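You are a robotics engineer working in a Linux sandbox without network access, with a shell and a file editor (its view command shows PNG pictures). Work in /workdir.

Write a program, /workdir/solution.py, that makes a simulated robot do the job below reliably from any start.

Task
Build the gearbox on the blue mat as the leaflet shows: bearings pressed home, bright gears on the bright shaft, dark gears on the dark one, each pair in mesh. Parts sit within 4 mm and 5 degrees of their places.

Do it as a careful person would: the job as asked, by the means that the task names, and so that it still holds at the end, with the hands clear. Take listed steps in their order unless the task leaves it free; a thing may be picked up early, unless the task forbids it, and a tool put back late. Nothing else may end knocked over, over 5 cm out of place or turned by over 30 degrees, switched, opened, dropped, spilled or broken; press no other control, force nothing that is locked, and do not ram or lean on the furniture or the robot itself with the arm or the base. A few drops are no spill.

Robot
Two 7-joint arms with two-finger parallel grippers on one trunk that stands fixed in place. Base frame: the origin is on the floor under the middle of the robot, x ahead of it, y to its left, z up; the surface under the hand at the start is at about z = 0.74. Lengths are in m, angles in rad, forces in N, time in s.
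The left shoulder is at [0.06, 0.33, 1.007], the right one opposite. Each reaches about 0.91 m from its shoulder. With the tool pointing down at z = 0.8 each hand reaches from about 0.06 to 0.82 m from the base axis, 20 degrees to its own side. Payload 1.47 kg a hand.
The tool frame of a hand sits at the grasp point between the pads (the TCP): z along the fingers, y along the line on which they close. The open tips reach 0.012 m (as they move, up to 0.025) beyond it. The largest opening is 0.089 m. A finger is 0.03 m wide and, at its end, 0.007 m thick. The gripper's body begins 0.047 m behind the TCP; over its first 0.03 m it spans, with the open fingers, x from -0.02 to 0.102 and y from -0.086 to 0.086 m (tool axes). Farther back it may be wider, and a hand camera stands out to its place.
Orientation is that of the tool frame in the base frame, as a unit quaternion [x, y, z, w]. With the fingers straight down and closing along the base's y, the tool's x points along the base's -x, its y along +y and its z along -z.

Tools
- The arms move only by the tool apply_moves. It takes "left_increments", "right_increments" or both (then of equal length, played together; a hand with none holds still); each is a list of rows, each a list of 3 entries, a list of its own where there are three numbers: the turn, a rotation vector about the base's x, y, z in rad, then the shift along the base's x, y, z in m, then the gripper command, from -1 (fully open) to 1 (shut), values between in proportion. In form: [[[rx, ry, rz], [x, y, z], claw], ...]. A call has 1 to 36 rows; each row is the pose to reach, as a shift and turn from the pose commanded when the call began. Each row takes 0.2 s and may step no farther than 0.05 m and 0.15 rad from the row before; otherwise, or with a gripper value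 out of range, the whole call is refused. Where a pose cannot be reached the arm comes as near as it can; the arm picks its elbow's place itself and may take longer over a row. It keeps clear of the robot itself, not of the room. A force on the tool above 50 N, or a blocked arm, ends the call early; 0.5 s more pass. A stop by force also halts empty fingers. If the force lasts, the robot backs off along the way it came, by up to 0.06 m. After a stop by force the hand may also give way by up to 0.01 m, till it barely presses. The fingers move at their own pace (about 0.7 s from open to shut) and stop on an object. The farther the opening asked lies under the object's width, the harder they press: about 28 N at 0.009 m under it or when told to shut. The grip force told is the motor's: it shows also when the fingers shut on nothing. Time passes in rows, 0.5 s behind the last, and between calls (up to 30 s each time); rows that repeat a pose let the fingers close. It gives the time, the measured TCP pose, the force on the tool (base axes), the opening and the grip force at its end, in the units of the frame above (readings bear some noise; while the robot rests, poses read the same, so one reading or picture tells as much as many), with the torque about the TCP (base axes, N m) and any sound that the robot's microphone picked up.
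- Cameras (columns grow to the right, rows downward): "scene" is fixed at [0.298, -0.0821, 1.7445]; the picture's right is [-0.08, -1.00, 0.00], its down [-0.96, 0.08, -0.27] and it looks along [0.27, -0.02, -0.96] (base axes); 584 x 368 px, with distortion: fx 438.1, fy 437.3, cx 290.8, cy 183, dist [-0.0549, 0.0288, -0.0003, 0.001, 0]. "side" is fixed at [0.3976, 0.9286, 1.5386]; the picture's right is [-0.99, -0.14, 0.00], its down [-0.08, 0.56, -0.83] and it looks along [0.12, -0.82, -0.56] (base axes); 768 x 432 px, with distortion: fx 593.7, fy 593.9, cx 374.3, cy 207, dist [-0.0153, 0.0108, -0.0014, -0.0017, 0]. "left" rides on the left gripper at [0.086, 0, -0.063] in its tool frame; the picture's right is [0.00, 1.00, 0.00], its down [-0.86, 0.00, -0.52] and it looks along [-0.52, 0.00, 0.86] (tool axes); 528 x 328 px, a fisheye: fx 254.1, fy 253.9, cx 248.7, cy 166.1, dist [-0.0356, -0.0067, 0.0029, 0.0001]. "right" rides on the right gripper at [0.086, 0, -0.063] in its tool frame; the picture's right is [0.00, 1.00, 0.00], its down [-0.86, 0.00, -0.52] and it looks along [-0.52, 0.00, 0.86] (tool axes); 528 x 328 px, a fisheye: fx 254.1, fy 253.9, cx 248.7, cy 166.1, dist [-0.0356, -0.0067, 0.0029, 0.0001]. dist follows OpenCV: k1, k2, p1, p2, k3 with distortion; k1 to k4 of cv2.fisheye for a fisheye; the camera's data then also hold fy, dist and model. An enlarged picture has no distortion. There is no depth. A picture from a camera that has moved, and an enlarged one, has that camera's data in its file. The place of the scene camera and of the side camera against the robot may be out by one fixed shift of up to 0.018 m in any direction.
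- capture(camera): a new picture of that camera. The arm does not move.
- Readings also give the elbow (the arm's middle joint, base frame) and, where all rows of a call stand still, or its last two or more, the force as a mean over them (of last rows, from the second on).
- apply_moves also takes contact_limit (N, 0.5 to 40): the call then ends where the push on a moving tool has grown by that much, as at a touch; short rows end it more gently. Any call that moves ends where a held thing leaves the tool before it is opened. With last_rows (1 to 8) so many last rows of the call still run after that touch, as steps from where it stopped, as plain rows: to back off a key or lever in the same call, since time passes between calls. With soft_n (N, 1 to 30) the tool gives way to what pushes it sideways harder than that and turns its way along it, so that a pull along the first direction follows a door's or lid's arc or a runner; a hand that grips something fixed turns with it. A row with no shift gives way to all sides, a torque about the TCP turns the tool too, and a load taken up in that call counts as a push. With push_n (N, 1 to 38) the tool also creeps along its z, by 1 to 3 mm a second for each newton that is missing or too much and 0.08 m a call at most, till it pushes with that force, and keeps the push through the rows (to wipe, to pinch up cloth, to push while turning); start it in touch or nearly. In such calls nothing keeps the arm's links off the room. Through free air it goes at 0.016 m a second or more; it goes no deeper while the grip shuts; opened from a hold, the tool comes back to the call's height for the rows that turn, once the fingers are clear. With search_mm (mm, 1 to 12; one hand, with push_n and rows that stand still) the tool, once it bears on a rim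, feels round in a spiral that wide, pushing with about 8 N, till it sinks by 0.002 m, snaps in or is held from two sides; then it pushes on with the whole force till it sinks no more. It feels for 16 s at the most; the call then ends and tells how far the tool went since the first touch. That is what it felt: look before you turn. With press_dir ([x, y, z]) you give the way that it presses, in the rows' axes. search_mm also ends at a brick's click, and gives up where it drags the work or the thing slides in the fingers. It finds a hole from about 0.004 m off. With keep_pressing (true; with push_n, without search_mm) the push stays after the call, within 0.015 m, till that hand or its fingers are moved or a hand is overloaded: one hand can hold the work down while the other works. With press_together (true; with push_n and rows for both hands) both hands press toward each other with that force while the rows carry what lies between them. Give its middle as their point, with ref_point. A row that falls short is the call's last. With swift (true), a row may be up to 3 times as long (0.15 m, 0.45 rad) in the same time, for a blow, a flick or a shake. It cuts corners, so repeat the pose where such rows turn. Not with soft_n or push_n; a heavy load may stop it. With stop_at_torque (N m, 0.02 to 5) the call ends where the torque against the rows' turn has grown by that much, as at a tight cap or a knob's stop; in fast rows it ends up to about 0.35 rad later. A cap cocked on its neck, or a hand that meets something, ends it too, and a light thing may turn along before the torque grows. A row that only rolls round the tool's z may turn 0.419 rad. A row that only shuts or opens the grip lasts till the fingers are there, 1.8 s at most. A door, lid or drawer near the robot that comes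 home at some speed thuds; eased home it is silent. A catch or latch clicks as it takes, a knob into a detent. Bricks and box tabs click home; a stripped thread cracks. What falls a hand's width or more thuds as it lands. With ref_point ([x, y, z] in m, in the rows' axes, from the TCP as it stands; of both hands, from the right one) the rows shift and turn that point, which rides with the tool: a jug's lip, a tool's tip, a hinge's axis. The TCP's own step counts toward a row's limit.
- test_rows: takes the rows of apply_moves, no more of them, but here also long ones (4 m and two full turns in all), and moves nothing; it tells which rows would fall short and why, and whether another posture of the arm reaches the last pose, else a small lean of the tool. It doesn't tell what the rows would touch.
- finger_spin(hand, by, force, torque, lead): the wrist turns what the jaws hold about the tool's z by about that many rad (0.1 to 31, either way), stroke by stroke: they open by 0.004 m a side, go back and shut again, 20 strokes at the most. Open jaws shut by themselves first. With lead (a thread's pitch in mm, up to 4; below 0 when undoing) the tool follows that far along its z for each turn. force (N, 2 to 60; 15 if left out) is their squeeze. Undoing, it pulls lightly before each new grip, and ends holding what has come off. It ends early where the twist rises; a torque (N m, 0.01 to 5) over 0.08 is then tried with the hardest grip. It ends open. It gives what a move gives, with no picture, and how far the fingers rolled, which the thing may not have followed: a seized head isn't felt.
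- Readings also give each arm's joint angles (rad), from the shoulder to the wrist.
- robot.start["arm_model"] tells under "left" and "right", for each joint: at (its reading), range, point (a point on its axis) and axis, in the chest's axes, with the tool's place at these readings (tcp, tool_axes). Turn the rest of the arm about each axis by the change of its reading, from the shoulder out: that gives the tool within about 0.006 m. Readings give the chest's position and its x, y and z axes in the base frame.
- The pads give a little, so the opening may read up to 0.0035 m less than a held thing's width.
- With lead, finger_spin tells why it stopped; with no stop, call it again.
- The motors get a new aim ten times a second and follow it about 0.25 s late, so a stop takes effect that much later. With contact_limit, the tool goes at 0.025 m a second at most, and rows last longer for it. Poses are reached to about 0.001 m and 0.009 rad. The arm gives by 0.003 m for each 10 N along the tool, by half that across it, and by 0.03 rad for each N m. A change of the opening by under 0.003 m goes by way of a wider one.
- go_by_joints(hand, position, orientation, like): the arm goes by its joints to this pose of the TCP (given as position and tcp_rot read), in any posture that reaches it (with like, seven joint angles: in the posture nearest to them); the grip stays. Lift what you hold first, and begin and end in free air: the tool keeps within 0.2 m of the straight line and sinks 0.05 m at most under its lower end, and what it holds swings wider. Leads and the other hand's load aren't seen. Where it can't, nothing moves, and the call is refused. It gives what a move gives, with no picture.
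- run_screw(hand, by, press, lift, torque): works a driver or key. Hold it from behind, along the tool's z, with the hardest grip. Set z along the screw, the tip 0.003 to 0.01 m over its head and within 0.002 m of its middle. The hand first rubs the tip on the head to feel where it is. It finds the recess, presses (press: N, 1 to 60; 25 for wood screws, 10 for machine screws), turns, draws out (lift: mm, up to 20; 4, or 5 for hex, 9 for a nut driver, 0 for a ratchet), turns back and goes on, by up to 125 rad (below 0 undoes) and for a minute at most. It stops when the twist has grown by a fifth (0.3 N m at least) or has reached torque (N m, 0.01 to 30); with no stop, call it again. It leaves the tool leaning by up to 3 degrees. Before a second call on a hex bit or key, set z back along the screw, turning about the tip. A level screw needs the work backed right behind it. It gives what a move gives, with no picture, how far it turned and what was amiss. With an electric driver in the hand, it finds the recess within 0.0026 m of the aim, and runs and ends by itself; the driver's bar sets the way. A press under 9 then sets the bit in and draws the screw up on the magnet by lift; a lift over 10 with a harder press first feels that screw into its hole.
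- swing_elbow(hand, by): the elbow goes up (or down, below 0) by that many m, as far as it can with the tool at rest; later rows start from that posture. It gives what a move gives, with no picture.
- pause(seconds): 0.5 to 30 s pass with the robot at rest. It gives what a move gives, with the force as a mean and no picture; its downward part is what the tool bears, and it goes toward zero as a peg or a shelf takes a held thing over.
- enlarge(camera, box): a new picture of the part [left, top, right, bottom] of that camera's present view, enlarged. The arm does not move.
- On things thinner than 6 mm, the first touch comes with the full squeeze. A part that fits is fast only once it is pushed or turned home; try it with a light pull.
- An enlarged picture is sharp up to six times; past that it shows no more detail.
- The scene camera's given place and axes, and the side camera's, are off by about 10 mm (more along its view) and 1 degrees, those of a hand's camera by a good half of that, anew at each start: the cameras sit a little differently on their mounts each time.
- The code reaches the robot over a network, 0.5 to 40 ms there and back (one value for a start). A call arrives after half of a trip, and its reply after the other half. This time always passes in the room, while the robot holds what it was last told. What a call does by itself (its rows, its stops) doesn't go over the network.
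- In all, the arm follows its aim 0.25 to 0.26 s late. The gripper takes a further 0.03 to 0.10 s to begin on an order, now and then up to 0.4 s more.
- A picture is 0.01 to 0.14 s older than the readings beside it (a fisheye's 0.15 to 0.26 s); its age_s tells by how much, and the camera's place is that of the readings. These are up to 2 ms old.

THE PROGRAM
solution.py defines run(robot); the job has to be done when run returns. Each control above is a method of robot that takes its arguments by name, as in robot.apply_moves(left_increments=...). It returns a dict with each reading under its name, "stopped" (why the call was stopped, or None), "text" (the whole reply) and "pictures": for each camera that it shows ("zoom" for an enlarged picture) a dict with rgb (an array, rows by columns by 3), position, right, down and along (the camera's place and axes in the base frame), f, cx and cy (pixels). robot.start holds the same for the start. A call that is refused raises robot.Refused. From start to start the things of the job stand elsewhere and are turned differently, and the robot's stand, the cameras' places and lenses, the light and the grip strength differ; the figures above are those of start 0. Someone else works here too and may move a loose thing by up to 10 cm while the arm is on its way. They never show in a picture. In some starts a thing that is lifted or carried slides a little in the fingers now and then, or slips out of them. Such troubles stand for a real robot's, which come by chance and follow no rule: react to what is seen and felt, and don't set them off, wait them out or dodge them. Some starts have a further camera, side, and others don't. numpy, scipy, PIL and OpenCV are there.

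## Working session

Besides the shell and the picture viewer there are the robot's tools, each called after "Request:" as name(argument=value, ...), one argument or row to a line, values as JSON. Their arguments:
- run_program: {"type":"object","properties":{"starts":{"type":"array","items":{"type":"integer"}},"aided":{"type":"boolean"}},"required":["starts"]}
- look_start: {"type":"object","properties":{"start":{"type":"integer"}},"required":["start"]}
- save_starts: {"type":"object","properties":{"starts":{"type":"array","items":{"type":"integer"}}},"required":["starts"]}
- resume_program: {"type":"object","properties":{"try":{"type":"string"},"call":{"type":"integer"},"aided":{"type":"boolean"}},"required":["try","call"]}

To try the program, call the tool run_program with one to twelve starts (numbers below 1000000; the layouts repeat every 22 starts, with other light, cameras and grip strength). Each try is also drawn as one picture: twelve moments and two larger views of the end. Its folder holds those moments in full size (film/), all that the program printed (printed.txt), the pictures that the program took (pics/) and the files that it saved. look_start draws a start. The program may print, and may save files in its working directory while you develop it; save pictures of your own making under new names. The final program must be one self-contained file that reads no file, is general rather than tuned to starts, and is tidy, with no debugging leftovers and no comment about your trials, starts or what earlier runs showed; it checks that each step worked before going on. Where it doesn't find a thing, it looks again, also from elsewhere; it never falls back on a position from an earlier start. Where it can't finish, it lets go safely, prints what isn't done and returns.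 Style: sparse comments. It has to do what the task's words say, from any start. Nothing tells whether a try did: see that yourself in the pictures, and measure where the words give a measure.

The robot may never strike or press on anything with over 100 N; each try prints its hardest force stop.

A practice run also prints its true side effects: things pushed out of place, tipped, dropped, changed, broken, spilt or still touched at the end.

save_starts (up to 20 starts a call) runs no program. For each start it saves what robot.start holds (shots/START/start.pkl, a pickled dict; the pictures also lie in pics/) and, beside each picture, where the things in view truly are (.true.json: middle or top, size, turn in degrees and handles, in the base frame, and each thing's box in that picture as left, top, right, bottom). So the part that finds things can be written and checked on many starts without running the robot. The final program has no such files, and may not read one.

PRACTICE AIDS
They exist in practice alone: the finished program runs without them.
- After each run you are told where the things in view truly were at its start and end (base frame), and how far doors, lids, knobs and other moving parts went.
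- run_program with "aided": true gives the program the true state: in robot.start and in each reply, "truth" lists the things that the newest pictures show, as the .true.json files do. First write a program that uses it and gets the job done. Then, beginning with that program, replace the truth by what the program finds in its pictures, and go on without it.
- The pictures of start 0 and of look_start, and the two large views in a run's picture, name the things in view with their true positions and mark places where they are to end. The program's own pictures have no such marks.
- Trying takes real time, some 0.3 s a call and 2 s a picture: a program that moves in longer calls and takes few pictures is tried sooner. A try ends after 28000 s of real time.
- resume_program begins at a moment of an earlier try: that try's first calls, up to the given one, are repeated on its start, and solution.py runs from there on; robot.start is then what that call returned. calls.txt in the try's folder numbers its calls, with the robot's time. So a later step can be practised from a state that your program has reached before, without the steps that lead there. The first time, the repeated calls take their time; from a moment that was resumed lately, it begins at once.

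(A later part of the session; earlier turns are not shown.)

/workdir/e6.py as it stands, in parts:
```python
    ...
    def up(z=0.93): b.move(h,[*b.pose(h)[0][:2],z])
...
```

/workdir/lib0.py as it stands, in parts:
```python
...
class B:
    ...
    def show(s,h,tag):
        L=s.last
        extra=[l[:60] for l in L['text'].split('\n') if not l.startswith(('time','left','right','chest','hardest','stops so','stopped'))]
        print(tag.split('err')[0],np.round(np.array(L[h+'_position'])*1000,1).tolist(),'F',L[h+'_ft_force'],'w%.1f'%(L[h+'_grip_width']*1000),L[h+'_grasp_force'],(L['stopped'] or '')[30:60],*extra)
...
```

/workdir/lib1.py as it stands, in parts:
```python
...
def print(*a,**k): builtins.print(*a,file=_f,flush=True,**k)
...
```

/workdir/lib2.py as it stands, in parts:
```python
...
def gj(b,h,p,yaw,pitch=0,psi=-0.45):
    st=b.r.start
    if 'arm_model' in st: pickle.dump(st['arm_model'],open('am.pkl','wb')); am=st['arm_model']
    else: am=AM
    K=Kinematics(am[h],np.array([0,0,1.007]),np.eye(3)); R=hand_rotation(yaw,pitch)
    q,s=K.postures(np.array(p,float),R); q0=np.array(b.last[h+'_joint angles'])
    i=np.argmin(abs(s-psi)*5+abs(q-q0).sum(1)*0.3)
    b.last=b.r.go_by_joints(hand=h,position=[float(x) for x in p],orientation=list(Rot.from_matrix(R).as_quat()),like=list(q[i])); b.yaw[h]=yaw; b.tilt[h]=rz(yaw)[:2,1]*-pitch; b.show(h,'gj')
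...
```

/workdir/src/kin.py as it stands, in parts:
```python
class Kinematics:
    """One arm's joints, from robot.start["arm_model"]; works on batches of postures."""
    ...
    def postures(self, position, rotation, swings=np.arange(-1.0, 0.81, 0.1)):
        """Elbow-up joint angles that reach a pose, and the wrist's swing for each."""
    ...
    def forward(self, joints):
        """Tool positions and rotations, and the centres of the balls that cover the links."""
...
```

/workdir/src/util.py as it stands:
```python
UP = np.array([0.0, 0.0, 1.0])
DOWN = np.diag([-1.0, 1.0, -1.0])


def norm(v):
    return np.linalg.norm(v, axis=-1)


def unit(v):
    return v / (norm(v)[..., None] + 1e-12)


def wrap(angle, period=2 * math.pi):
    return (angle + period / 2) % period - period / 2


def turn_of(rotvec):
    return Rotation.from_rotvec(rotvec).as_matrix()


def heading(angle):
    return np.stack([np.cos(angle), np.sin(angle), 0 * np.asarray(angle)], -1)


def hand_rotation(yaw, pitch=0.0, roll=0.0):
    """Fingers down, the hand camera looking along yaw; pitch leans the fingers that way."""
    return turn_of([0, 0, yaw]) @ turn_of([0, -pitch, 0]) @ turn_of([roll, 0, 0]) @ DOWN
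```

```bash
cd /workdir && cat lib0.py lib1.py lib2.py e6.py dev.py
```

```text
import numpy as np, pickle, time, math
from PIL import Image
from scipy.spatial.transform import Rotation as Rot
DOWN=np.diag([-1.,1.,-1.])
def rv(v): return Rot.from_rotvec(v).as_matrix()
def rz(a): return rv([0,0,a])
def orient(yaw,tilt=(0,0)): return rv([tilt[0],tilt[1],0])@rz(yaw)@DOWN
def project(p,P):
    P=np.asarray(P,float); d=P-np.array(p['position'])
    x=d@np.array(p['right']);y=d@np.array(p['down']);z=d@np.array(p['along'])
    fy=p.get('fy',p['f']); m=p.get('model')
    if m=='fisheye':
        r=np.hypot(x,y)+1e-12; t=np.arctan2(r,z); k=p['dist']
        td=t*(1+k[0]*t**2+k[1]*t**4+k[2]*t**6+k[3]*t**8); a=x/r*td;b=y/r*td
    else:
        a=x/z;b=y/z
        if m=='radial':
            k1,k2,p1,p2,k3=p['dist']; r2=a*a+b*b; s=1+k1*r2+k2*r2**2+k3*r2**3
            a,b=a*s+2*p1*a*b+p2*(r2+2*a*a), b*s+p1*(r2+2*b*b)+2*p2*a*b
    return np.stack([p['f']*a+p['cx'],fy*b+p['cy']],-1)
CAMP=np.array([0.086,0,-0.063]); CAMR=np.array([[0,1,0],[-0.8566,0,-0.516],[-0.516,0,0.8566]])
class B:
    def __init__(s,robot):
        s.r=robot; s.last=robot.start; s.g={'left':-1,'right':-1}; s.log=[]; s.yaw={}; s.tilt={h:np.zeros(2) for h in s.g}
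        for h in s.g:
            R=s.pose(h)[1]@DOWN; s.yaw[h]=(math.atan2(R[1,0],R[0,0])+0.3)%(2*np.pi)-0.3
        s.cams=dict(robot.start.get('pictures',{}))
    def pose(s,h):
        return np.array(s.last[h+'_position']), Rot.from_quat(s.last[h+'_tcp_rot']).as_matrix()
    def show(s,h,tag):
        L=s.last
        extra=[l[:60] for l in L['text'].split('\n') if not l.startswith(('time','left','right','chest','hardest','stops so','stopped'))]
        print(tag.split('err')[0],np.round(np.array(L[h+'_position'])*1000,1).tolist(),'F',L[h+'_ft_force'],'w%.1f'%(L[h+'_grip_width']*1000),L[h+'_grasp_force'],(L['stopped'] or '')[30:60],*extra)
    def raw(s,h,rows,tag='raw',**kw):
        s.last=s.r.apply_moves(**{h+'_increments':rows},**kw); s.g[h]=rows[-1][2]; s.show(h,tag); return s.last
    def move(s,h,p=None,yaw=None,tilt=None,g=None,step=0.04,hold=0,**kw):
        p0,R0=s.pose(h)
        y0=s.yaw[h];t0=s.tilt[h]
        y1=y0 if yaw is None else yaw; t1=t0 if tilt is None else np.array(tilt,float)
        p1=p0 if p is None else np.array(p,float)
        if abs(y1-y0)>2.9:
            s.move(h,(p0+p1)/2,(y0+y1)/2,(t0+t1)/2,g,step); return s.move(h,p1,y1,t1,g,step,hold,**kw)
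        if g is not None: s.g[h]=g
        n=max(1,math.ceil(np.linalg.norm(p1-p0)/step),math.ceil((abs(y1-y0)+np.linalg.norm(t1-t0))/0.13))
        rows=[]
        for i in range(1,n+1):
            a=i/n
            w=Rot.from_matrix(orient(y0+a*(y1-y0),t0+a*(t1-t0))@R0.T).as_rotvec() if (yaw is not None or tilt is not None) else np.zeros(3)
            rows.append([list(w),list((p1-p0)*a),s.g[h]])
        rows+=[rows[-1]]*hold
        s.last=s.r.apply_moves(**{h+'_increments':rows},**kw)
        s.yaw[h]=y1;s.tilt[h]=t1
        p2,R2=s.pose(h)
        s.show(h,'move err %s %s'%(np.round((p2-p1)*1000,1),np.round(Rot.from_matrix(R2@orient(y1,t1).T).as_rotvec(),3)))
        return s.last
    def snap(s,cam,box=None,tag=''):
        r=s.r.capture(camera=cam) if box is None else s.r.enlarge(camera=cam,box=[float(x) for x in box])
        p=dict(r['pictures'][cam if box is None else 'zoom'])
        e={'tag':tag,'cam':cam,'box':box,'pic':p,'pose':{h:s.pose(h) for h in ('left','right')},'w':{h:s.last[h+'_grip_width'] for h in ('left','right')},'truth':r.get('truth')}
        s.log.append(e)
        print('snap',len(s.log)-1,tag,cam,box,p['f'],p['cx'],p['cy'])
        return p
    def look(s,cam,P,rad,tag=''):
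        c=dict(s.cams[cam])
        if cam in s.g:
            p,R=s.pose(cam); c['position']=p+R@CAMP; c['right'],c['down'],c['along']=CAMR@R.T
        u=project(c,P); k=c['f']*rad/np.linalg.norm(np.array(P)-c['position'])
        H,W=c['rgb'].shape[:2]
        box=np.round([max(0,u[0]-k),max(0,u[1]-k),min(W,u[0]+k),min(H,u[1]+k)])
        try: return s.snap(cam,box,tag)
        except s.r.Refused as e: print('refused',box,e)
    def view(s,h,P,yaw,dist,ang,**kw):
        d=rz(yaw)@np.array([np.sin(ang),0,-np.cos(ang)])
        s.move(h,np.array(P)-d*dist-orient(yaw)@CAMP,yaw,(0,0),hold=2,**kw)
    def save(s): pickle.dump(s.log,open('log.pkl','wb'))
import cv2, builtins
from scipy.optimize import least_squares
from scipy import ndimage as ndi
_f=open('log.txt','w')
def print(*a,**k): builtins.print(*a,file=_f,flush=True,**k)
HE=np.array([0.0022,-0.0008,0.00134,-0.0064,0.0038,-0.0039])
def fix(p,he=HE,dc=(-0.3,-0.5)):
    q=dict(p); A=np.array([p['right'],p['down'],p['along']])
    q['position']=p['position']+A.T@he[:3]
    q['right'],q['down'],q['along']=Rot.from_rotvec(he[3:6]).as_matrix().T@A
    q['cx']=p['cx']+dc[0];q['cy']=p['cy']+dc[1]
    return q
ang=np.linspace(0,2*np.pi,40,endpoint=False); U=np.stack([np.cos(ang),np.sin(ang),0*ang],1)
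def edges(p,gray,c,r,search,pol):
    a=project(p,c+r*U); b=project(p,c+(r+0.0005)*U); 
    t=np.roll(a,-1,0)-np.roll(a,1,0); n=np.stack([t[:,1],-t[:,0]],1); n/=np.linalg.norm(n,axis=1)[:,None]; n*=np.sign((n*(b-a)).sum(1))[:,None]
    s=np.arange(-search,search+0.01,0.25)
    xy=a[:,None]+s[None,:,None]*n[:,None]
    v=ndi.map_coordinates(gray,[xy[...,1],xy[...,0]],order=3,prefilter=False)
    g=ndi.gaussian_filter1d(v,3,axis=1,order=1,mode='nearest')*4
    g=g*pol if pol else abs(g)
    k=g.argmax(1); ok=(k>0)&(k<len(s)-1)&(g.max(1)>2)&(a.min(1)>8)&(a.max(1)<520)
    k=np.clip(k,1,len(s)-2); i=np.arange(len(a)); d=0.5*(g[i,k-1]-g[i,k+1])/(g[i,k-1]-2*g[i,k]+g[i,k+1]-1e-9)
    return a+(s[k]+0.25*d)[:,None]*n,n,ok
def fitc(p,c,r,chan,pol=-1):
    p=fix(p); g=p['rgb'].astype(float)@np.array(chan); x=np.r_[c[:2],r]
    for search in (20,8,4):
        q,n,ok=edges(p,g,np.r_[x[:2],c[2]],x[2],search,pol)
        x=least_squares(lambda x:((project(p,np.r_[x[:2],c[2]]+x[2]*U[ok])-q[ok])*n[ok]).sum(1),x,loss='cauchy',x_scale=1e-3).x
    print('fit',np.round(x*1000,2),ok.sum()); return x
def redblob(p,z):
    p=fix(p); g=p['rgb'].astype(float)@np.array([1,-.5,-.5]); m=(g>30)&(p['rgb'][...,0]>1.6*p['rgb'][...,1].astype(float))
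    v,u=np.nonzero(m); d=p['along']+(u.mean()-p['cx'])/p['f']*p['right']+(v.mean()-p['cy'])/p['f']*p['down']
    return p['position']+d*(z-p['position'][2])/d[2]
def G(w): return float(np.clip(1-2*w/0.0888,-1,1))
A_=np.array([0.60364,-0.12958]);B_=np.array([0.60376,-0.16932]);DR=np.array([0.65378,-0.14448]);SP=np.array([0.63127,-0.2084]);D1=np.array([0.56249,-0.10559]);D2=np.array([0.65914,-0.22989])
def exact(b,h,p,yaw,g=None):
    b.move(h,p,yaw,(0,0),g=g); b.move(h,p,yaw,(0,0))
def dz(b,d,step=0.01,h='right',**kw):
    n=max(1,math.ceil(abs(d)/step-1e-6))
    return b.raw(h,[[[0,0,0],[0,0,d*(i+1)/n],b.g[h]] for i in range(n)],'dz %.4f'%d,**kw)
def grip(b,g,h='right'): return b.raw(h,[[[0,0,0],[0,0,0],g]],'grip')
def stay(b,h='right',n=3,**kw): return b.raw(h,[[[0,0,0],[0,0,0],b.g[h]]]*n,'stay %s'%kw,**kw)
def inhand(b,tag,dzz=0.02,rad=0.03,h='right'):
    p,R=b.pose(h); return b.look(h,p+R[:,2]*dzz,rad,tag)
Rotation=Rot
def gj(b,h,p,yaw,pitch=0,psi=-0.45):
    st=b.r.start
    if 'arm_model' in st: pickle.dump(st['arm_model'],open('am.pkl','wb')); am=st['arm_model']
    else: am=AM
    K=Kinematics(am[h],np.array([0,0,1.007]),np.eye(3)); R=hand_rotation(yaw,pitch)
    q,s=K.postures(np.array(p,float),R); q0=np.array(b.last[h+'_joint angles'])
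    i=np.argmin(abs(s-psi)*5+abs(q-q0).sum(1)*0.3)
    b.last=b.r.go_by_joints(hand=h,position=[float(x) for x in p],orientation=list(Rot.from_matrix(R).as_quat()),like=list(q[i])); b.yaw[h]=yaw; b.tilt[h]=rz(yaw)[:2,1]*-pitch; b.show(h,'gj')
def gview(b,h,P,yaw,dist,ang,**k):
    d=rz(yaw)@np.array([np.sin(ang),0,-np.cos(ang)]); gj(b,h,np.array(P)-d*dist-orient(yaw)@CAMP,yaw,**k)
def push(b,step,fmax,n=20,h='right'):
    out=[]
    for i in range(n):
        b.last=b.r.apply_moves(right_increments=[[[0,0,0],[0,0,-step],b.g[h]]]*3); L=b.last
        out.append('%.1f:%.0f(%.0f,%.0f)%s'%(L[h+'_position'][2]*1000,L[h+'_ft_force'][2],*L[h+'_ft_force'][:2],''.join(l[:40] for l in L['text'].split('\n') if not l.startswith(('time','left','right','chest','hardest','stops so')))))
        if L[h+'_ft_force'][2]>fmax: break
    print('push',*out); b.raw(h,[[[0,0,0],[0,0,L[h+'_ft_force'][2]*0.0004],b.g[h]]],'relax')
def pick(b,xy,z,yaw,w,h='right',top=0.86,psi=-0.45):
    grip(b,G(w),h); gj(b,h,[*xy,top],yaw,psi=psi); b.move(h,[*xy,z+0.02],yaw,(0,0)); b.move(h,[*xy,z],yaw,(0,0)); b.move(h,[*xy,z],yaw,(0,0)); grip(b,1,h); b.move(h,[*xy,top])
def over(b,xy,z,yaw,top=0.9):
    gj(b,'right',[*xy,top],yaw,psi=-0.2); b.move('right',[*xy,z],yaw,(0,0)); b.move('right',[*xy,z],yaw,(0,0))
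AM= {'left': {'at': [1.30498, -0.25028, -0.75346, 2.02877, -0.17663, 1.30149, -2.52671], 'range': [[-3.05433, 3.05433], [-2.02458, 2.05949], [-3.05433, 3.05433], [-0.05236, 3.15905], [-3.05433, 3.05433], [-1.65806, 3.10669], [-3.05433, 3.05433]], 'point': [[0.06, 0.33, 0.0], [0.06, 0.33, 0.0], [0.0409, 0.4, 0.2839], [0.0853, 0.3737, 0.2934], [0.3795, 0.1826, 0.2757], [0.3795, 0.1826, 0.2757], [0.4415, 0.1388, 0.1787]], 'axis': [[0.0, 0.0, -1.0], [0.9649, 0.2627, 0.0], [0.0651, -0.239, -0.9688], [0.5297, 0.8311, -0.1695], [-0.7874, 0.5561, 0.2662], [0.5769, 0.8168, -0.0001], [0.0002, 0.0, 1.0]], 'slides': [False, False, False, False, False, False, False], 'tcp': [0.4415, 0.1388, 0.0289], 'tool_axes': [[-1.0, 0.0, 0.0002], [0.0, 1.0, 0.0], [-0.0002, 0.0, -1.0]]}, 'right': {'at': [-1.26903, -0.36442, 1.02154, 2.07031, 0.32271, 1.28247, 2.76879], 'range': [[-3.05433, 3.05433], [-2.02458, 2.05949], [-3.05433, 3.05433], [-0.05236, 3.15905], [-3.05433, 3.05433], [-1.65806, 3.10669], [-3.05433, 3.05433]], 'point': [[0.06, -0.33, 0.0], [0.06, -0.33, 0.0], [0.029, -0.2303, 0.2738], [0.0793, -0.2414, 0.2835], [0.4135, -0.3458, 0.2567], [0.4135, -0.3458, 0.2567], [0.4843, -0.3735, 0.1597]], 'axis': [[0.0, 0.0, 1.0], [0.9548, 0.2972, 0.0], [-0.1059, 0.3403, 0.9343], [0.2615, 0.9161, -0.304], [0.8929, -0.3492, -0.2842], [0.3643, 0.9313, 0.0], [0.0001, 0.0, -1.0]], 'slides': [False, False, False, False, False, False, False], 'tcp': [0.4844, -0.3735, 0.0099], 'tool_axes': [[-1.0, 0.0, -0.0001], [0.0, 1.0, 0.0], [0.0001, 0.0, -1.0]]}}
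CAMS= {'scene': {'position': [0.298, -0.0821, 1.7445], 'right': [-0.0827, -0.9966, 0.0], 'down': [-0.9598, 0.0796, -0.2693], 'along': [0.2684, -0.0223, -0.963], 'f': 438.1, 'cx': 290.8, 'cy': 183.0, 'fy': 437.3, 'dist': [-0.0549, 0.0288, -0.0003, 0.001, 0.0], 'model': 'radial', 'age_s': 0.116}, 'right': {'position': [0.3982, -0.373, 1.0802], 'right': [-0.0006, 1.0, 0.0001], 'down': [0.8566, 0.0005, 0.516], 'along': [0.516, 0.0003, -0.8566], 'f': 254.1, 'cx': 248.7, 'cy': 166.1, 'fy': 253.9, 'dist': [-0.0356, -0.0067, 0.0029, 0.0001], 'model': 'fisheye', 'age_s': 0.228}, 'left': {'position': [0.356, 0.1386, 1.0988], 'right': [-0.0003, 1.0, -0.0001], 'down': [0.8565, 0.0003, 0.516], 'along': [0.516, 0.0001, -0.8565], 'f': 254.1, 'cx': 248.7, 'cy': 166.1, 'fy': 253.9, 'dist': [-0.0356, -0.0067, 0.0029, 0.0001], 'model': 'fisheye', 'age_s': 0.222}, 'side': {'position': [0.3976, 0.9286, 1.5386], 'right': [-0.9899, -0.1421, 0.0], 'down': [-0.0801, 0.5582, -0.8259], 'along': [0.1174, -0.8175, -0.5639], 'f': 593.7, 'cx': 374.3, 'cy': 207.0, 'fy': 593.9, 'dist': [-0.0153, 0.0108, -0.0014, -0.0017, 0.0], 'model': 'radial', 'age_s': 0.115}}

for k,sh in (('scene',(368,584)),('side',(432,768)),('left',(328,528)),('right',(328,528))): CAMS[k]['rgb']=np.zeros(sh); CAMS[k]['position']=np.array(CAMS[k]['position'])
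def resumed(robot):
    class S: pass
    r=robot.pause(seconds=0.5); s=S(); s.start=dict(r,pictures=CAMS); b=B(s); b.r=robot
    for h in b.g: b.g[h]=G(r[h+'_grip_width'])
    return b
def phase(p,c,z,r,N):
    p=fix(p); a=np.linspace(0,2*np.pi,720,endpoint=False); P=np.stack([c[0]+r*np.cos(a),c[1]+r*np.sin(a),0*a+z],1); u=project(p,P)
    g=p['rgb'].astype(float)@np.array([1.3,0,-0.5]); v=ndi.map_coordinates(g,[u[:,1],u[:,0]],order=1,mode='nearest'); h=((v-v.mean())*np.exp(1j*N*a)).mean()
    print('phase',N,np.angle(h),abs(h)); return np.angle(h)/N

def run(robot):
    b=resumed(robot); h='right'
    def up(z=0.93): b.move(h,[*b.pose(h)[0][:2],z])
    def prof(t): b.look('side',b.pose(h)[0]-[0,0,0.045],0.055,t)
    up()
    # spindle, tilted grasp
    grip(b,G(0.024)); R=hand_rotation(0.3,0.3); P=np.array([0.824,-0.385,0.790])-R[:,2]*0.012
    gj(b,h,P+[0,0,0.09],0.3,0.3); b.look(h,[0.824,-0.385,0.78],0.04,'spindle'); b.move(h,P,0.3,b.tilt[h]); b.move(h,P,0.3,b.tilt[h]); grip(b,1); up(0.93); inhand(b,'spindle',0.03,0.04)
    R=hand_rotation(1.9,0.3); P=np.array([*SP,0.790+0.045])-R[:,2]*0.012
    gj(b,h,P+[0,0,0.09],1.9,0.3,psi=-0.2); prof('spindle'); b.move(h,P,1.9,b.tilt[h]); b.move(h,P,1.9,b.tilt[h])
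    dz(b,-0.03,0.002,contact_limit=4); push(b,0.0015,10); grip(b,G(0.024)); up()
    # bright red
    pick(b,(0.51085,-0.15469),0.7695,2.2,0.036,top=0.92); inhand(b,'red')
    over(b,A_,0.90,4.71,top=0.93); inhand(b,'above')
    dz(b,-0.075,0.005,contact_limit=5); stay(b); inhand(b,'down'); grip(b,G(0.032)); up(); 
    gview(b,h,[*A_,0.79],3.14,0.19,0.25); p=b.look(h,[*A_,0.79],0.03,'red on'); pa=phase(p,A_,0.795,0.012,13)
    # dark red by the left hand
    pick(b,(0.576,0.212),0.765,0.5,0.072,h='left',top=0.83); gj(b,'left',[0.44,-0.03,0.83],0.5); b.move('left',[0.44,-0.03,0.77]); dz(b,-0.01,0.003,h='left',contact_limit=3); grip(b,G(0.072),'left'); dz(b,0.06,h='left'); gj(b,'left',[0.3,0.45,1.0],0.5)
    P=np.array([0.44,-0.03,0.75]); gview(b,h,P,1.57,0.19,0.15); p=b.look(h,P,0.04,'dark red'); P=redblob(p,0.75); x=fitc(p,P,0.0238,[1,-.5,-.5]); pb=phase(p,x,0.75,0.028,31)
    pick(b,x[:2],0.7665,1.57,0.070,top=0.92); inhand(b,'dred',rad=0.04)
    # clash: tooth on tooth
    want=np.pi/2-(pa+np.pi/2)*13/31; pitch=2*np.pi/31; yaw=4.71+((want-(pb+4.71-1.57)+pitch/2)%pitch-pitch/2); print('yaw',yaw)
    over(b,B_,0.89,yaw,top=0.93); inhand(b,'above',rad=0.04)
    dz(b,-0.08,0.005,contact_limit=5); push(b,0.001,8,n=5); inhand(b,'clash',rad=0.05)
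    for i in range(4):
        b.raw(h,[[[0,0,0.03],[0,0,-0.0005],1]]*2,'turn')
    dz(b,-0.008,0.002,contact_limit=5); inhand(b,'mesh',rad=0.05)
    grip(b,G(0.064)); up()
    gview(b,h,[*B_,0.79],3.14,0.19,0.25); p=b.look(h,[*B_,0.79],0.055,'pair')
    gview(b,h,[*B_,0.79],1.57,0.19,0.7); p=b.look(h,[*B_,0.79],0.055,'pair')
    # drum, dowel
    up(); pick(b,(0.421,-0.263),0.815,1.57,0.044,top=0.95); inhand(b,'drum',0.03,0.05); gj(b,h,[0.6,-0.1,0.98],3.14); prof('drum')
    over(b,DR,0.862,3.14,top=0.97); dz(b,-0.03,0.002,contact_limit=4); push(b,0.0015,10); grip(b,G(0.04)); up(0.95)
    pick(b,(0.50482,-0.277),0.776,1.57,0.02,top=0.93); inhand(b,'dowel',rad=0.02); 
    over(b,D1,0.835,1.57,top=0.95); dz(b,-0.02,0.002,contact_limit=4); push(b,0.0015,16,n=10); grip(b,G(0.02)); dz(b,0.03); inhand(b,'dowel',0.05,0.03)
    grip(b,1); dz(b,-0.03,0.003,contact_limit=4); push(b,0.003,25,n=6); up()
    b.save()
import numpy as np, cv2, pickle, json, glob
from PIL import Image
def project(p,P):
    P=np.asarray(P,float); d=P-np.array(p['position'])
    x=d@np.array(p['right']);y=d@np.array(p['down']);z=d@np.array(p['along'])
    fy=p.get('fy',p['f']); m=p.get('model')
    if m=='fisheye':
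        r=np.hypot(x,y)+1e-12; t=np.arctan2(r,z); k=p['dist']
        td=t*(1+k[0]*t**2+k[1]*t**4+k[2]*t**6+k[3]*t**8); a=x/r*td;b=y/r*td
    else:
        a=x/z;b=y/z
        if m=='radial':
            k1,k2,p1,p2,k3=p['dist']; r2=a*a+b*b; s=1+k1*r2+k2*r2**2+k3*r2**3
            a,b=a*s+2*p1*a*b+p2*(r2+2*a*a), b*s+p1*(r2+2*b*b)+2*p2*a*b
    return np.stack([p['f']*a+p['cx'],fy*b+p['cy']],-1)
def top(p,x0,x1,y0,y1,z,res):
    xs=np.arange(x1,x0,-res);ys=np.arange(y1,y0,-res)
    X,Y=np.meshgrid(xs,ys,indexing='ij')
    uv=project(p,np.stack([X,Y,np.full_like(X,z)],-1)).astype(np.float32)
    return cv2.remap(p['rgb'],uv[...,0],uv[...,1],cv2.INTER_CUBIC)
def grid(ims,cols,out='tmp/m.png'):
    h=max(i.shape[0] for i in ims);w=max(i.shape[1] for i in ims);rows=(len(ims)+cols-1)//cols
    M=np.zeros((h*rows,w*cols,3),np.uint8)
    for k,i in enumerate(ims):
        if i.ndim==2:i=np.dstack([i]*3)
        M[k//cols*h:k//cols*h+i.shape[0],k%cols*w:k%cols*w+i.shape[1]]=i
    Image.fromarray(M).save(out if out.startswith('/') else '/workdir/'+out)
```

```bash
cd /workdir && python - <<'E'
import re
s=open('lib2.py').read()
s=s.replace("i=np.argmin(abs(s-psi)*5+abs(q-q0).sum(1)*0.3)","i=np.argmin(abs(s-psi)*5+abs(q-q0).sum(1)*0.3+(100*(q[:,1]>0) if h=='right' else 0)); print('like',np.round(q[i],2),s[i])")
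open('lib2.py','w').write(s)
E
cat > tmp/t.py <<'E'
import numpy as np, math
from scipy.spatial.transform import Rotation
exec(open('src/util.py').read()); exec(open('src/kin.py').read())
import pickle
am=pickle.load(open('runs/007_start0/am.pkl','rb'))
K=Kinematics(am['right'],np.array([0,0,1.007]),np.eye(3))
R=hand_rotation(0.3,0.3); P=np.array([0.824,-0.385,0.790])-R[:,2]*0.012
for p,yaw,pit in ((P+[0,0,0.09],0.3,0.3),(P,0.3,0.3),(P,0.3,0.45),([0.631,-0.208,0.9],1.9,0.3),([0.631,-0.208,0.9],1.9,0.0)):
    q,s=K.postures(np.array(p),hand_rotation(yaw,pit))
    print(p); print(np.c_[q,s].round(2))
E
python tmp/t.py
```

```text
[ 0.82061215 -0.38604799  0.89146404]
[[ 2.84 -1.01 -2.71  0.88 -0.29  1.03  2.84  0.1 ]
 [ 0.2   1.09 -0.74  0.84  0.85  1.16  2.45 -0.3 ]
 [ 0.07  1.   -0.38  0.87  0.5   1.06  2.55 -0.2 ]
 [-0.06  0.97 -0.09  0.88  0.22  1.02  2.65 -0.1 ]
 [-0.19  0.98  0.18  0.88 -0.03  1.01  2.75 -0.  ]
 [-0.3   1.01  0.43  0.88 -0.29  1.03  2.84  0.1 ]]
[ 0.82061215 -0.38604799  0.80146404]
[[-2.87 -1.23  2.29  0.91  1.06  1.05  2.35 -0.4 ]
 [ 2.84 -1.1  -2.74  0.97 -0.29  0.84  2.84  0.1 ]
 [ 0.27  1.23 -0.85  0.91  1.06  1.05  2.35 -0.4 ]
 [ 0.14  1.12 -0.48  0.95  0.68  0.92  2.45 -0.3 ]
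 [ 0.01  1.08 -0.22  0.96  0.4   0.86  2.55 -0.2 ]
 [-0.1   1.06 -0.    0.98  0.16  0.83  2.65 -0.1 ]
 [-0.2   1.07  0.2   0.98 -0.07  0.83  2.75 -0.  ]
 [-0.31  1.1   0.4   0.97 -0.29  0.84  2.84  0.1 ]]
[ 0.82061215 -0.38604799  0.80146404]
[[-2.79 -1.15  2.31  1.15  1.23  0.87  2.16 -0.6 ]
 [ 2.9  -0.97 -2.93  1.23  0.04  0.54  2.65 -0.1 ]
 [ 2.81 -0.99 -2.81  1.23 -0.14  0.54  2.75 -0.  ]
 [ 2.74 -1.02 -2.68  1.22 -0.31  0.56  2.84  0.1 ]
 [ 2.66 -1.06 -2.55  1.21 -0.49  0.59  2.93  0.2 ]
 [ 0.35  1.15 -0.83  1.15  1.23  0.87  2.16 -0.6 ]
 [ 0.18  1.03 -0.46  1.18  0.86  0.7   2.26 -0.5 ]
 [ 0.05  0.98 -0.23  1.2   0.61  0.62  2.36 -0.4 ]
 [-0.06  0.97 -0.06  1.22  0.4   0.57  2.46 -0.3 ]
 [-0.16  0.96  0.08  1.23  0.21  0.55  2.56 -0.2 ]
 [-0.25  0.97  0.21  1.23  0.04  0.54  2.65 -0.1 ]
 [-0.33  0.99  0.34  1.23 -0.14  0.54  2.75 -0.  ]
 [-0.41  1.02  0.46  1.22 -0.31  0.56  2.84  0.1 ]
 [-0.48  1.06  0.59  1.21 -0.49  0.59  2.93  0.2 ]]
[0.631, -0.208, 0.9]
[[-2.21 -0.93  1.86  1.51  1.12  1.58  0.81 -0.5 ]
 [-2.34 -0.71  2.18  1.54  0.86  1.39  0.91 -0.4 ]
 [-2.54 -0.58  2.49  1.56  0.66  1.28  1.01 -0.3 ]
 [-2.79 -0.51  2.83  1.57  0.47  1.2   1.11 -0.2 ]
 [ 2.75 -0.57 -2.51  1.59 -0.03  1.12  1.42  0.1 ]
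 [ 2.59 -0.66 -2.29  1.59 -0.2   1.13  1.53  0.2 ]
 [ 2.48 -0.76 -2.1   1.58 -0.37  1.17  1.63  0.3 ]
 [ 2.4  -0.89 -1.94  1.57 -0.55  1.23  1.74  0.4 ]
 [ 2.35 -1.05 -1.77  1.55 -0.74  1.32  1.84  0.5 ]
 [ 2.33 -1.25 -1.58  1.52 -0.97  1.47  1.95  0.6 ]
 [ 2.39 -1.57 -1.27  1.5  -1.31  1.74  2.05  0.7 ]
 [ 0.93  0.93 -1.28  1.51  1.12  1.58  0.81 -0.5 ]
 [ 0.8   0.71 -0.96  1.54  0.86  1.39  0.91 -0.4 ]
 [ 0.6   0.58 -0.65  1.56  0.66  1.28  1.01 -0.3 ]
 [ 0.35  0.51 -0.31  1.57  0.47  1.2   1.11 -0.2 ]
 [ 0.07  0.49  0.04  1.58  0.3   1.15  1.22 -0.1 ]
 [-0.18  0.51  0.36  1.59  0.13  1.13  1.32 -0.  ]
 [-0.39  0.57  0.63  1.59 -0.03  1.12  1.42  0.1 ]
 [-0.55  0.66  0.85  1.59 -0.2   1.13  1.53  0.2 ]
 [-0.66  0.76  1.04  1.58 -0.37  1.17  1.63  0.3 ]
 [-0.74  0.89  1.21  1.57 -0.55  1.23  1.74  0.4 ]
 [-0.79  1.05  1.37  1.55 -0.74  1.32  1.84  0.5 ]
 [-0.81  1.25  1.57  1.52 -0.97  1.47  1.95  0.6 ]
 [-0.75  1.57  1.87  1.5  -1.31  1.74  2.05  0.7 ]]
[0.631, -0.208, 0.9]
[[-2.   -1.1   1.65  1.57  1.1   1.5   0.85 -0.6 ]
 [-2.04 -0.87  1.88  1.6   0.85  1.32  0.95 -0.5 ]
 [-2.13 -0.71  2.09  1.62  0.66  1.21  1.05 -0.4 ]
 [-2.27 -0.6   2.3   1.63  0.48  1.13  1.15 -0.3 ]
 [-2.45 -0.51  2.54  1.64  0.32  1.09  1.25 -0.2 ]
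 [-2.67 -0.46  2.83  1.65  0.16  1.06  1.35 -0.1 ]
 [ 2.87 -0.51 -2.55  1.64 -0.32  1.09  1.65  0.2 ]
 [ 2.69 -0.6  -2.3   1.63 -0.48  1.13  1.75  0.3 ]
 [ 2.56 -0.71 -2.09  1.62 -0.66  1.21  1.85  0.4 ]
 [ 2.47 -0.87 -1.88  1.6  -0.85  1.32  1.95  0.5 ]
 [ 2.42 -1.1  -1.65  1.57 -1.1   1.5   2.05  0.6 ]
 [ 1.15  1.1  -1.49  1.57  1.1   1.5   0.85 -0.6 ]
 [ 1.1   0.87 -1.26  1.6   0.85  1.32  0.95 -0.5 ]
 [ 1.01  0.71 -1.06  1.62  0.66  1.21  1.05 -0.4 ]
 [ 0.87  0.6  -0.84  1.63  0.48  1.13  1.15 -0.3 ]
 [ 0.7   0.51 -0.6   1.64  0.32  1.09  1.25 -0.2 ]
 [ 0.47  0.46 -0.31  1.65  0.16  1.06  1.35 -0.1 ]
 [ 0.21  0.44 -0.    1.65  0.    1.05  1.45 -0.  ]
 [-0.05  0.46  0.31  1.65 -0.16  1.06  1.55  0.1 ]
 [-0.28  0.51  0.6   1.64 -0.32  1.09  1.65  0.2 ]
 [-0.45  0.6   0.84  1.63 -0.48  1.13  1.75  0.3 ]
 [-0.59  0.71  1.06  1.62 -0.66  1.21  1.85  0.4 ]
 [-0.68  0.87  1.26  1.6  -0.85  1.32  1.95  0.5 ]
 [-0.72  1.1   1.49  1.57 -1.1   1.5   2.05  0.6 ]]
```

View /workdir/start0/pics/000_scene.png

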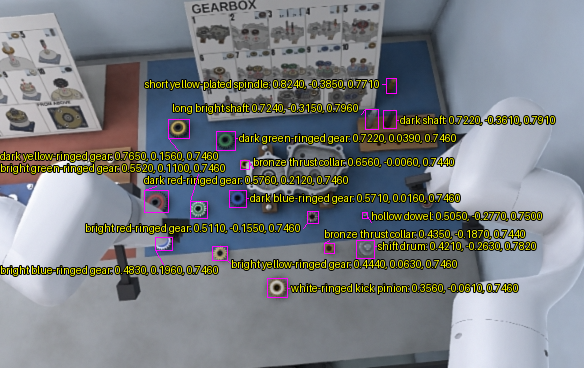

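```bash
cd /workdir && ls runs runs/009_start0 && tail -5 runs/009_start0/calls.txt | cut -c1-400 && cat runs/009_start0/log.txt | cut -c1-300 && tail -30 runs/009_start0/printed.txt | cut -c1-600
```

```text
runs:
001_start0
003_start0
005_start0
006_start0
007_start0
008_start0
009_start0

runs/009_start0:
am.pkl
calls.txt
film
film.png
log.txt
pics
printed.txt
solution.py
177 192.2 s enlarge
178 193.3 s pause
179 194.0 s apply_moves
180 194.8 s apply_moves
181 199.0 s go_by_joints
move  [603.7, -129.2, 930.4] F [0.1, 0.9, -0.3] w24.1 0.1 
grip [603.6, -129.3, 930.2] F [0.0, 0.7, 0.1] w24.1 0.0 
gj [642.0, -226.3, 1108.3] F [0.9, -0.1, 0.0] w24.1 0.0 was blocked (forearm on someth the right forearm leant on something, up to 41 N
refused [ 293.    0.  348. -143.] -143.0 is not a number from 0 to 328
Traceback (most recent call last):
  File "solution.py", line 272, in run
    gj(b,h,P+[0,0,0.09],0.3,0.3); b.look(h,[0.824,-0.385,0.78],0.04,'spindle'); b.move(h,P,0.3,b.tilt[h]); b.move(h,P,0.3,b.tilt[h]); grip(b,1); up(0.93); inhand(b,'spindle',0.03,0.04)
                                                                                ~~~~~~^^^^^^^^^^^^^^^^^^^
  File "solution.py", line 51, in move
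    s.last=s.r.apply_moves(**{h+'_increments':rows},**kw)
           ~~~~~~~~~~~~~~~^^^^^^^^^^^^^^^^^^^^^^^^^^^^^^^
Refused: row 1 steps farther than a row can; nothing moved
```

View /workdir/runs/009_start0/film.png

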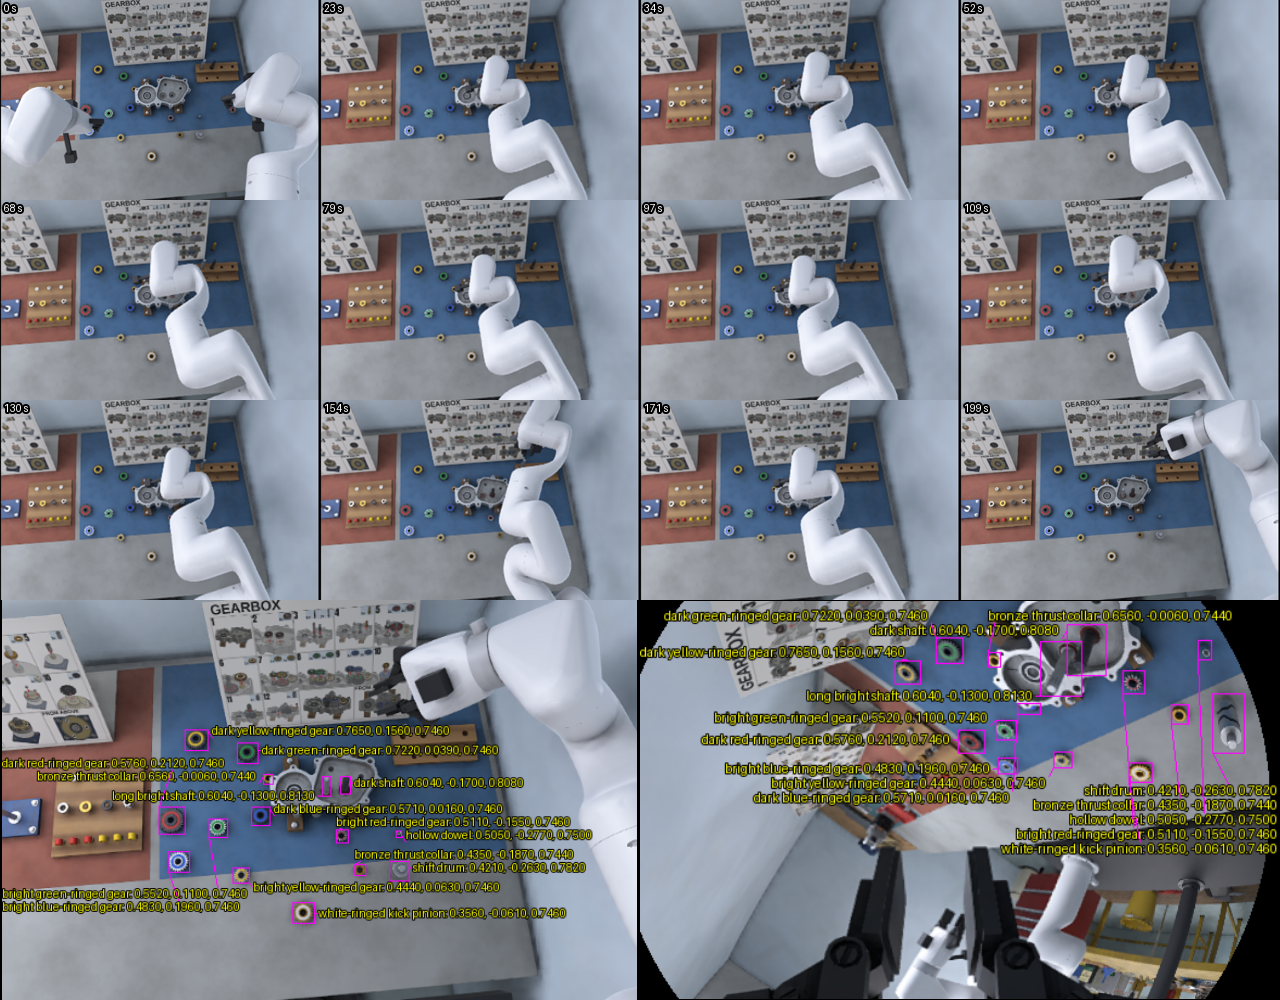

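```bash
cd /workdir && tail -8 runs/008_start0/log.txt | cut -c1-200; cat > tmp/t.py <<'E'
import numpy as np, math
from scipy.spatial.transform import Rotation
exec(open('src/util.py').read()); exec(open('src/kin.py').read())
import pickle
am=pickle.load(open('runs/007_start0/am.pkl','rb'))
K=Kinematics(am['right'],np.array([0,0,1.007]),np.eye(3))
for yaw in (1.57,3.14,4.71):
  q,s=K.postures(np.array([0.6036,-0.1293,0.93]),hand_rotation(yaw))
  for a,sa in zip(q,s):
    if a[1]>0 or sa>-0.15 or sa<-0.55: continue
    for b in ([0.2,1.09,-0.74,0.84,0.85,1.16,2.45],[0.07,1.0,-0.38,0.87,0.5,1.06,2.55]):
        t=np.linspace(0,1,21)[:,None]; P,R,_=K.forward(a+t*(np.array(b)-a)); d=unit(P[-1]-P[0]); e=P-P[0]; e=e-(e@d)[:,None]*d
        print(yaw,round(sa,1),norm(e).max().round(3))
E
python tmp/t.py
```

```text
snap 19 above right [205. 115. 292. 202.] 1503.5 265.0 310.6
dz -0.0300 [604.0, -129.7, 865.3] F [-0.5, -0.5, 0.3] w12.6 28.0 : the force on the tool change
push 865.3:2(2,-1) 865.3:7(-0,-1) 865.3:9(-2,-0) 865.3:10(-1,-1) 865.3:11(-2,-1) 865.3:14(-3,-2) 865.1:17(-4,-2) 865.0:19(-5,-1) 862.5:17(-3,-0) 862.5:19(-5,-1) 859.8:18(-5,-1) 859.1:19(-4,-1) 856.9:1
relax [604.2, -128.7, 845.5] F [2.4, 0.3, 4.5] w12.6 27.7 
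snap 20 touch right [168.  94. 329. 254.] 764.0 264.4 236.0
grip [603.7, -128.7, 845.4] F [-1.0, -0.4, -0.2] w23.8 0.0 
dz 0.0500 [603.3, -129.7, 892.1] F [-0.6, 0.1, 0.9] w23.8 0.1 
snap 21 released right [162.  72. 336. 245.] 696.5 262.7 289.0
1.57 -0.5 0.489
1.57 -0.5 0.47
1.57 -0.4 0.453
1.57 -0.4 0.442
1.57 -0.3 0.431
1.57 -0.3 0.424
1.57 -0.2 0.422
1.57 -0.2 0.419
3.14 -0.5 0.489
3.14 -0.5 0.47
3.14 -0.4 0.453
3.14 -0.4 0.442
3.14 -0.3 0.431
3.14 -0.3 0.424
3.14 -0.2 0.422
3.14 -0.2 0.419
4.71 -0.5 0.489
4.71 -0.5 0.47
4.71 -0.4 0.453
4.71 -0.4 0.442
4.71 -0.3 0.431
4.71 -0.3 0.424
4.71 -0.2 0.422
4.71 -0.2 0.419
```

```bash
cd /workdir
python - <<'E'
s=open('lib2.py').read()
s=s.replace("def gj(b,h,p,yaw,pitch=0,psi=-0.45):","def gj(b,h,p,yaw,pitch=0,psi=-0.3,br=1):")
s=s.replace("(100*(q[:,1]>0) if h=='right' else 0)); print('like',np.round(q[i],2),s[i])","(100*(q[:,1]*br<0) if h=='right' else 0))\n    t=np.linspace(0,1,21)[:,None]; Pp=K.forward(q0+t*(q[i]-q0))[0]; d=unit(Pp[-1]-Pp[0]); e=Pp-Pp[0]; e=e-(e@d)[:,None]*d; print('like',np.round(q[i],2),round(s[i],1),'dev',norm(e).max().round(3))")
s=s.replace("b.show(h,'gj')","b.show(h,'gj %s'%np.round(np.array(b.last[h+'_joint angles'])-q[i],2))")
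s=s.replace("top=0.86,psi=-0.45","top=0.86,psi=-0.3")
open('lib2.py','w').write(s)
s=open('e6.py').read()
s=s.replace("    up()\n    # spindle","    up()\n    gj(b,h,[0.43,-0.2,0.98],3.14,psi=-0.1,br=-1); gj(b,h,[0.43,-0.2,0.98],3.14,psi=-0.1,br=1)\n    # spindle")
open('e6.py','w').write(s)
E
cat > tmp/t.py <<'E'
import numpy as np, math
from scipy.spatial.transform import Rotation
exec(open('src/util.py').read()); exec(open('src/kin.py').read())
import pickle
am=pickle.load(open('runs/007_start0/am.pkl','rb'))
K=Kinematics(am['right'],np.array([0,0,1.007]),np.eye(3))
q,s=K.postures(np.array([0.43,-0.2,0.98]),hand_rotation(3.14))
print(np.c_[q,s].round(2))
E
python tmp/t.py
```

```text
[[-1.57 -1.59  0.95  2.14  1.22  2.09 -0.66 -1.  ]
 [-1.4  -1.34  1.05  2.17  1.08  1.85 -0.56 -0.9 ]
 [-1.28 -1.13  1.1   2.19  0.95  1.66 -0.46 -0.8 ]
 [-1.17 -0.95  1.12  2.21  0.83  1.51 -0.36 -0.7 ]
 [-1.07 -0.79  1.11  2.23  0.71  1.39 -0.26 -0.6 ]
 [-0.95 -0.66  1.07  2.24  0.59  1.3  -0.16 -0.5 ]
 [-0.82 -0.54  0.99  2.26  0.47  1.24 -0.06 -0.4 ]
 [-0.64 -0.43  0.87  2.27  0.35  1.19  0.04 -0.3 ]
 [-0.41 -0.35  0.67  2.27  0.23  1.15  0.14 -0.2 ]
 [-0.08 -0.29  0.38  2.28  0.12  1.13  0.24 -0.1 ]
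 [ 0.34 -0.27 -0.    2.28  0.    1.13  0.34 -0.  ]
 [ 0.76 -0.29 -0.38  2.28 -0.12  1.13  0.44  0.1 ]
 [ 1.08 -0.35 -0.67  2.27 -0.23  1.15  0.54  0.2 ]
 [ 1.32 -0.43 -0.87  2.27 -0.35  1.19  0.64  0.3 ]
 [ 1.49 -0.54 -0.99  2.26 -0.47  1.24  0.74  0.4 ]
 [ 1.63 -0.66 -1.07  2.24 -0.59  1.3   0.84  0.5 ]
 [ 1.74 -0.79 -1.11  2.23 -0.71  1.39  0.94  0.6 ]
 [ 1.85 -0.95 -1.12  2.21 -0.83  1.51  1.04  0.7 ]
 [ 1.96 -1.13 -1.1   2.19 -0.95  1.66  1.14  0.8 ]
 [ 1.57  1.59 -2.19  2.14  1.22  2.09 -0.66 -1.  ]
 [ 1.74  1.34 -2.09  2.17  1.08  1.85 -0.56 -0.9 ]
 [ 1.86  1.13 -2.04  2.19  0.95  1.66 -0.46 -0.8 ]
 [ 1.97  0.95 -2.02  2.21  0.83  1.51 -0.36 -0.7 ]
 [ 2.08  0.79 -2.03  2.23  0.71  1.39 -0.26 -0.6 ]
 [ 2.19  0.66 -2.08  2.24  0.59  1.3  -0.16 -0.5 ]
 [ 2.33  0.54 -2.15  2.26  0.47  1.24 -0.06 -0.4 ]
 [ 2.5   0.43 -2.27  2.27  0.35  1.19  0.04 -0.3 ]
 [ 2.73  0.35 -2.47  2.27  0.23  1.15  0.14 -0.2 ]
 [-2.39  0.29  2.76  2.28 -0.12  1.13  0.44  0.1 ]
 [-2.06  0.35  2.47  2.27 -0.23  1.15  0.54  0.2 ]
 [-1.82  0.43  2.27  2.27 -0.35  1.19  0.64  0.3 ]
 [-1.65  0.54  2.15  2.26 -0.47  1.24  0.74  0.4 ]
 [-1.51  0.66  2.08  2.24 -0.59  1.3   0.84  0.5 ]
 [-1.4   0.79  2.03  2.23 -0.71  1.39  0.94  0.6 ]
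 [-1.29  0.95  2.02  2.21 -0.83  1.51  1.04  0.7 ]
 [-1.19  1.13  2.04  2.19 -0.95  1.66  1.14  0.8 ]]
```

```bash
cd /workdir && python - <<'E'
s=open('lib2.py').read()
s=s.replace("psi=-0.3,br=1):","psi=0,br=0):")
s=s.replace("(100*(q[:,1]*br<0) if h=='right' else 0))","(100*(q[:,1]*br<0) if br else 3*abs(q[:,2])))")
s=s.replace("top=0.86,psi=-0.3","top=0.86,psi=0").replace("yaw,psi=-0.2); b.move","yaw); b.move")
open('lib2.py','w').write(s)
s=open('e6.py').read()
s=s.replace("gj(b,h,[0.43,-0.2,0.98],3.14,psi=-0.1,br=-1); gj(b,h,[0.43,-0.2,0.98],3.14,psi=-0.1,br=1)","gj(b,h,[0.52,-0.15,0.98],3.14,psi=-0.2,br=-1); gj(b,h,[0.52,-0.15,0.98],2.0)")
s=s.replace("gj(b,h,P+[0,0,0.09],0.3,0.3);","gj(b,h,P+[0,0,0.09],0.3,0.3,psi=-0.3);").replace("1.9,0.3,psi=-0.2)","1.9,0.3)")
open('e6.py','w').write(s)
E
cat lib0.py lib1.py src/util.py src/kin.py lib2.py e6.py > solution.py; python -c "import ast;ast.parse(open('solution.py').read())"
```

```text
(no output)
```

Request:
resume_program(
  try="008_start0",
  call=177,
  aided=true,
)

```text
start 0: the program ran to its end; ended at 369 s after 148 calls; force stops 0; side effects: none; picture: runs/010_start0/film.png
truly, at the start (base frame, m): long bright shaft middle [0.724, -0.315, 0.796], turned -92.0 degrees; dark shaft middle [0.722, -0.361, 0.791], turned -92.0 degrees; short yellow-plated spindle middle [0.824, -0.385, 0.771], turned -159.0 degrees; shift drum middle [0.421, -0.263, 0.782], turned 140.0 degrees; bronze thrust collar middle [0.656, -0.006, 0.744], turned 32.0 degrees; bronze thrust collar middle [0.435, -0.187, 0.744], turned -73.0 degrees; hollow dowel middle [0.505, -0.277, 0.75], turned 101.0 degrees; bright red-ringed gear middle [0.511, -0.155, 0.746], turned 157.0 degrees; dark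 red-ringed gear middle [0.576, 0.212, 0.746], turned 47.0 degrees; bright yellow-ringed gear middle [0.444, 0.063, 0.746], turned 79.0 degrees; dark yellow-ringed gear middle [0.765, 0.156, 0.746], turned 63.0 degrees; bright green-ringed gear middle [0.552, 0.11, 0.746], turned 88.0 degrees; dark green-ringed gear middle [0.722, 0.039, 0.746], turned -107.0 degrees; bright blue-ringed gear middle [0.483, 0.196, 0.746], turned 162.0 degrees; dark blue-ringed gear middle [0.571, 0.016, 0.746], turned -3.0 degrees; white-ringed kick pinion middle [0.356, -0.061, 0.746], turned 1.0 degrees
truly, at the end (base frame, m): long bright shaft middle [0.604, -0.13, 0.813], turned -11.0 degrees; dark shaft middle [0.604, -0.17, 0.808], turned -1.0 degrees; short yellow-plated spindle middle [0.631, -0.208, 0.793], turned -67.0 degrees; shift drum middle [0.654, -0.145, 0.804], turned -130.0 degrees; bronze thrust collar middle [0.656, -0.006, 0.744], turned 32.0 degrees; hollow dowel middle [0.752, -0.324, 0.75], turned 87.0 degrees; bronze thrust collar middle [0.435, -0.187, 0.744], turned -73.0 degrees; hollow dowel middle [0.565, -0.109, 0.801], turned 101.0 degrees; bright red-ringed gear middle [0.604, -0.13, 0.791], turned -78.0 degrees; dark red-ringed gear middle [0.604, -0.169, 0.791], turned -127.0 degrees; bright yellow-ringed gear middle [0.444, 0.063, 0.746], turned 79.0 degrees; dark yellow-ringed gear middle [0.765, 0.156, 0.746], turned 63.0 degrees; bright green-ringed gear middle [0.552, 0.11, 0.746], turned 88.0 degrees; dark green-ringed gear middle [0.722, 0.039, 0.746], turned -107.0 degrees; bright blue-ringed gear middle [0.483, 0.196, 0.746], turned 162.0 degrees; dark blue-ringed gear middle [0.571, 0.016, 0.746], turned -3.0 degrees
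```

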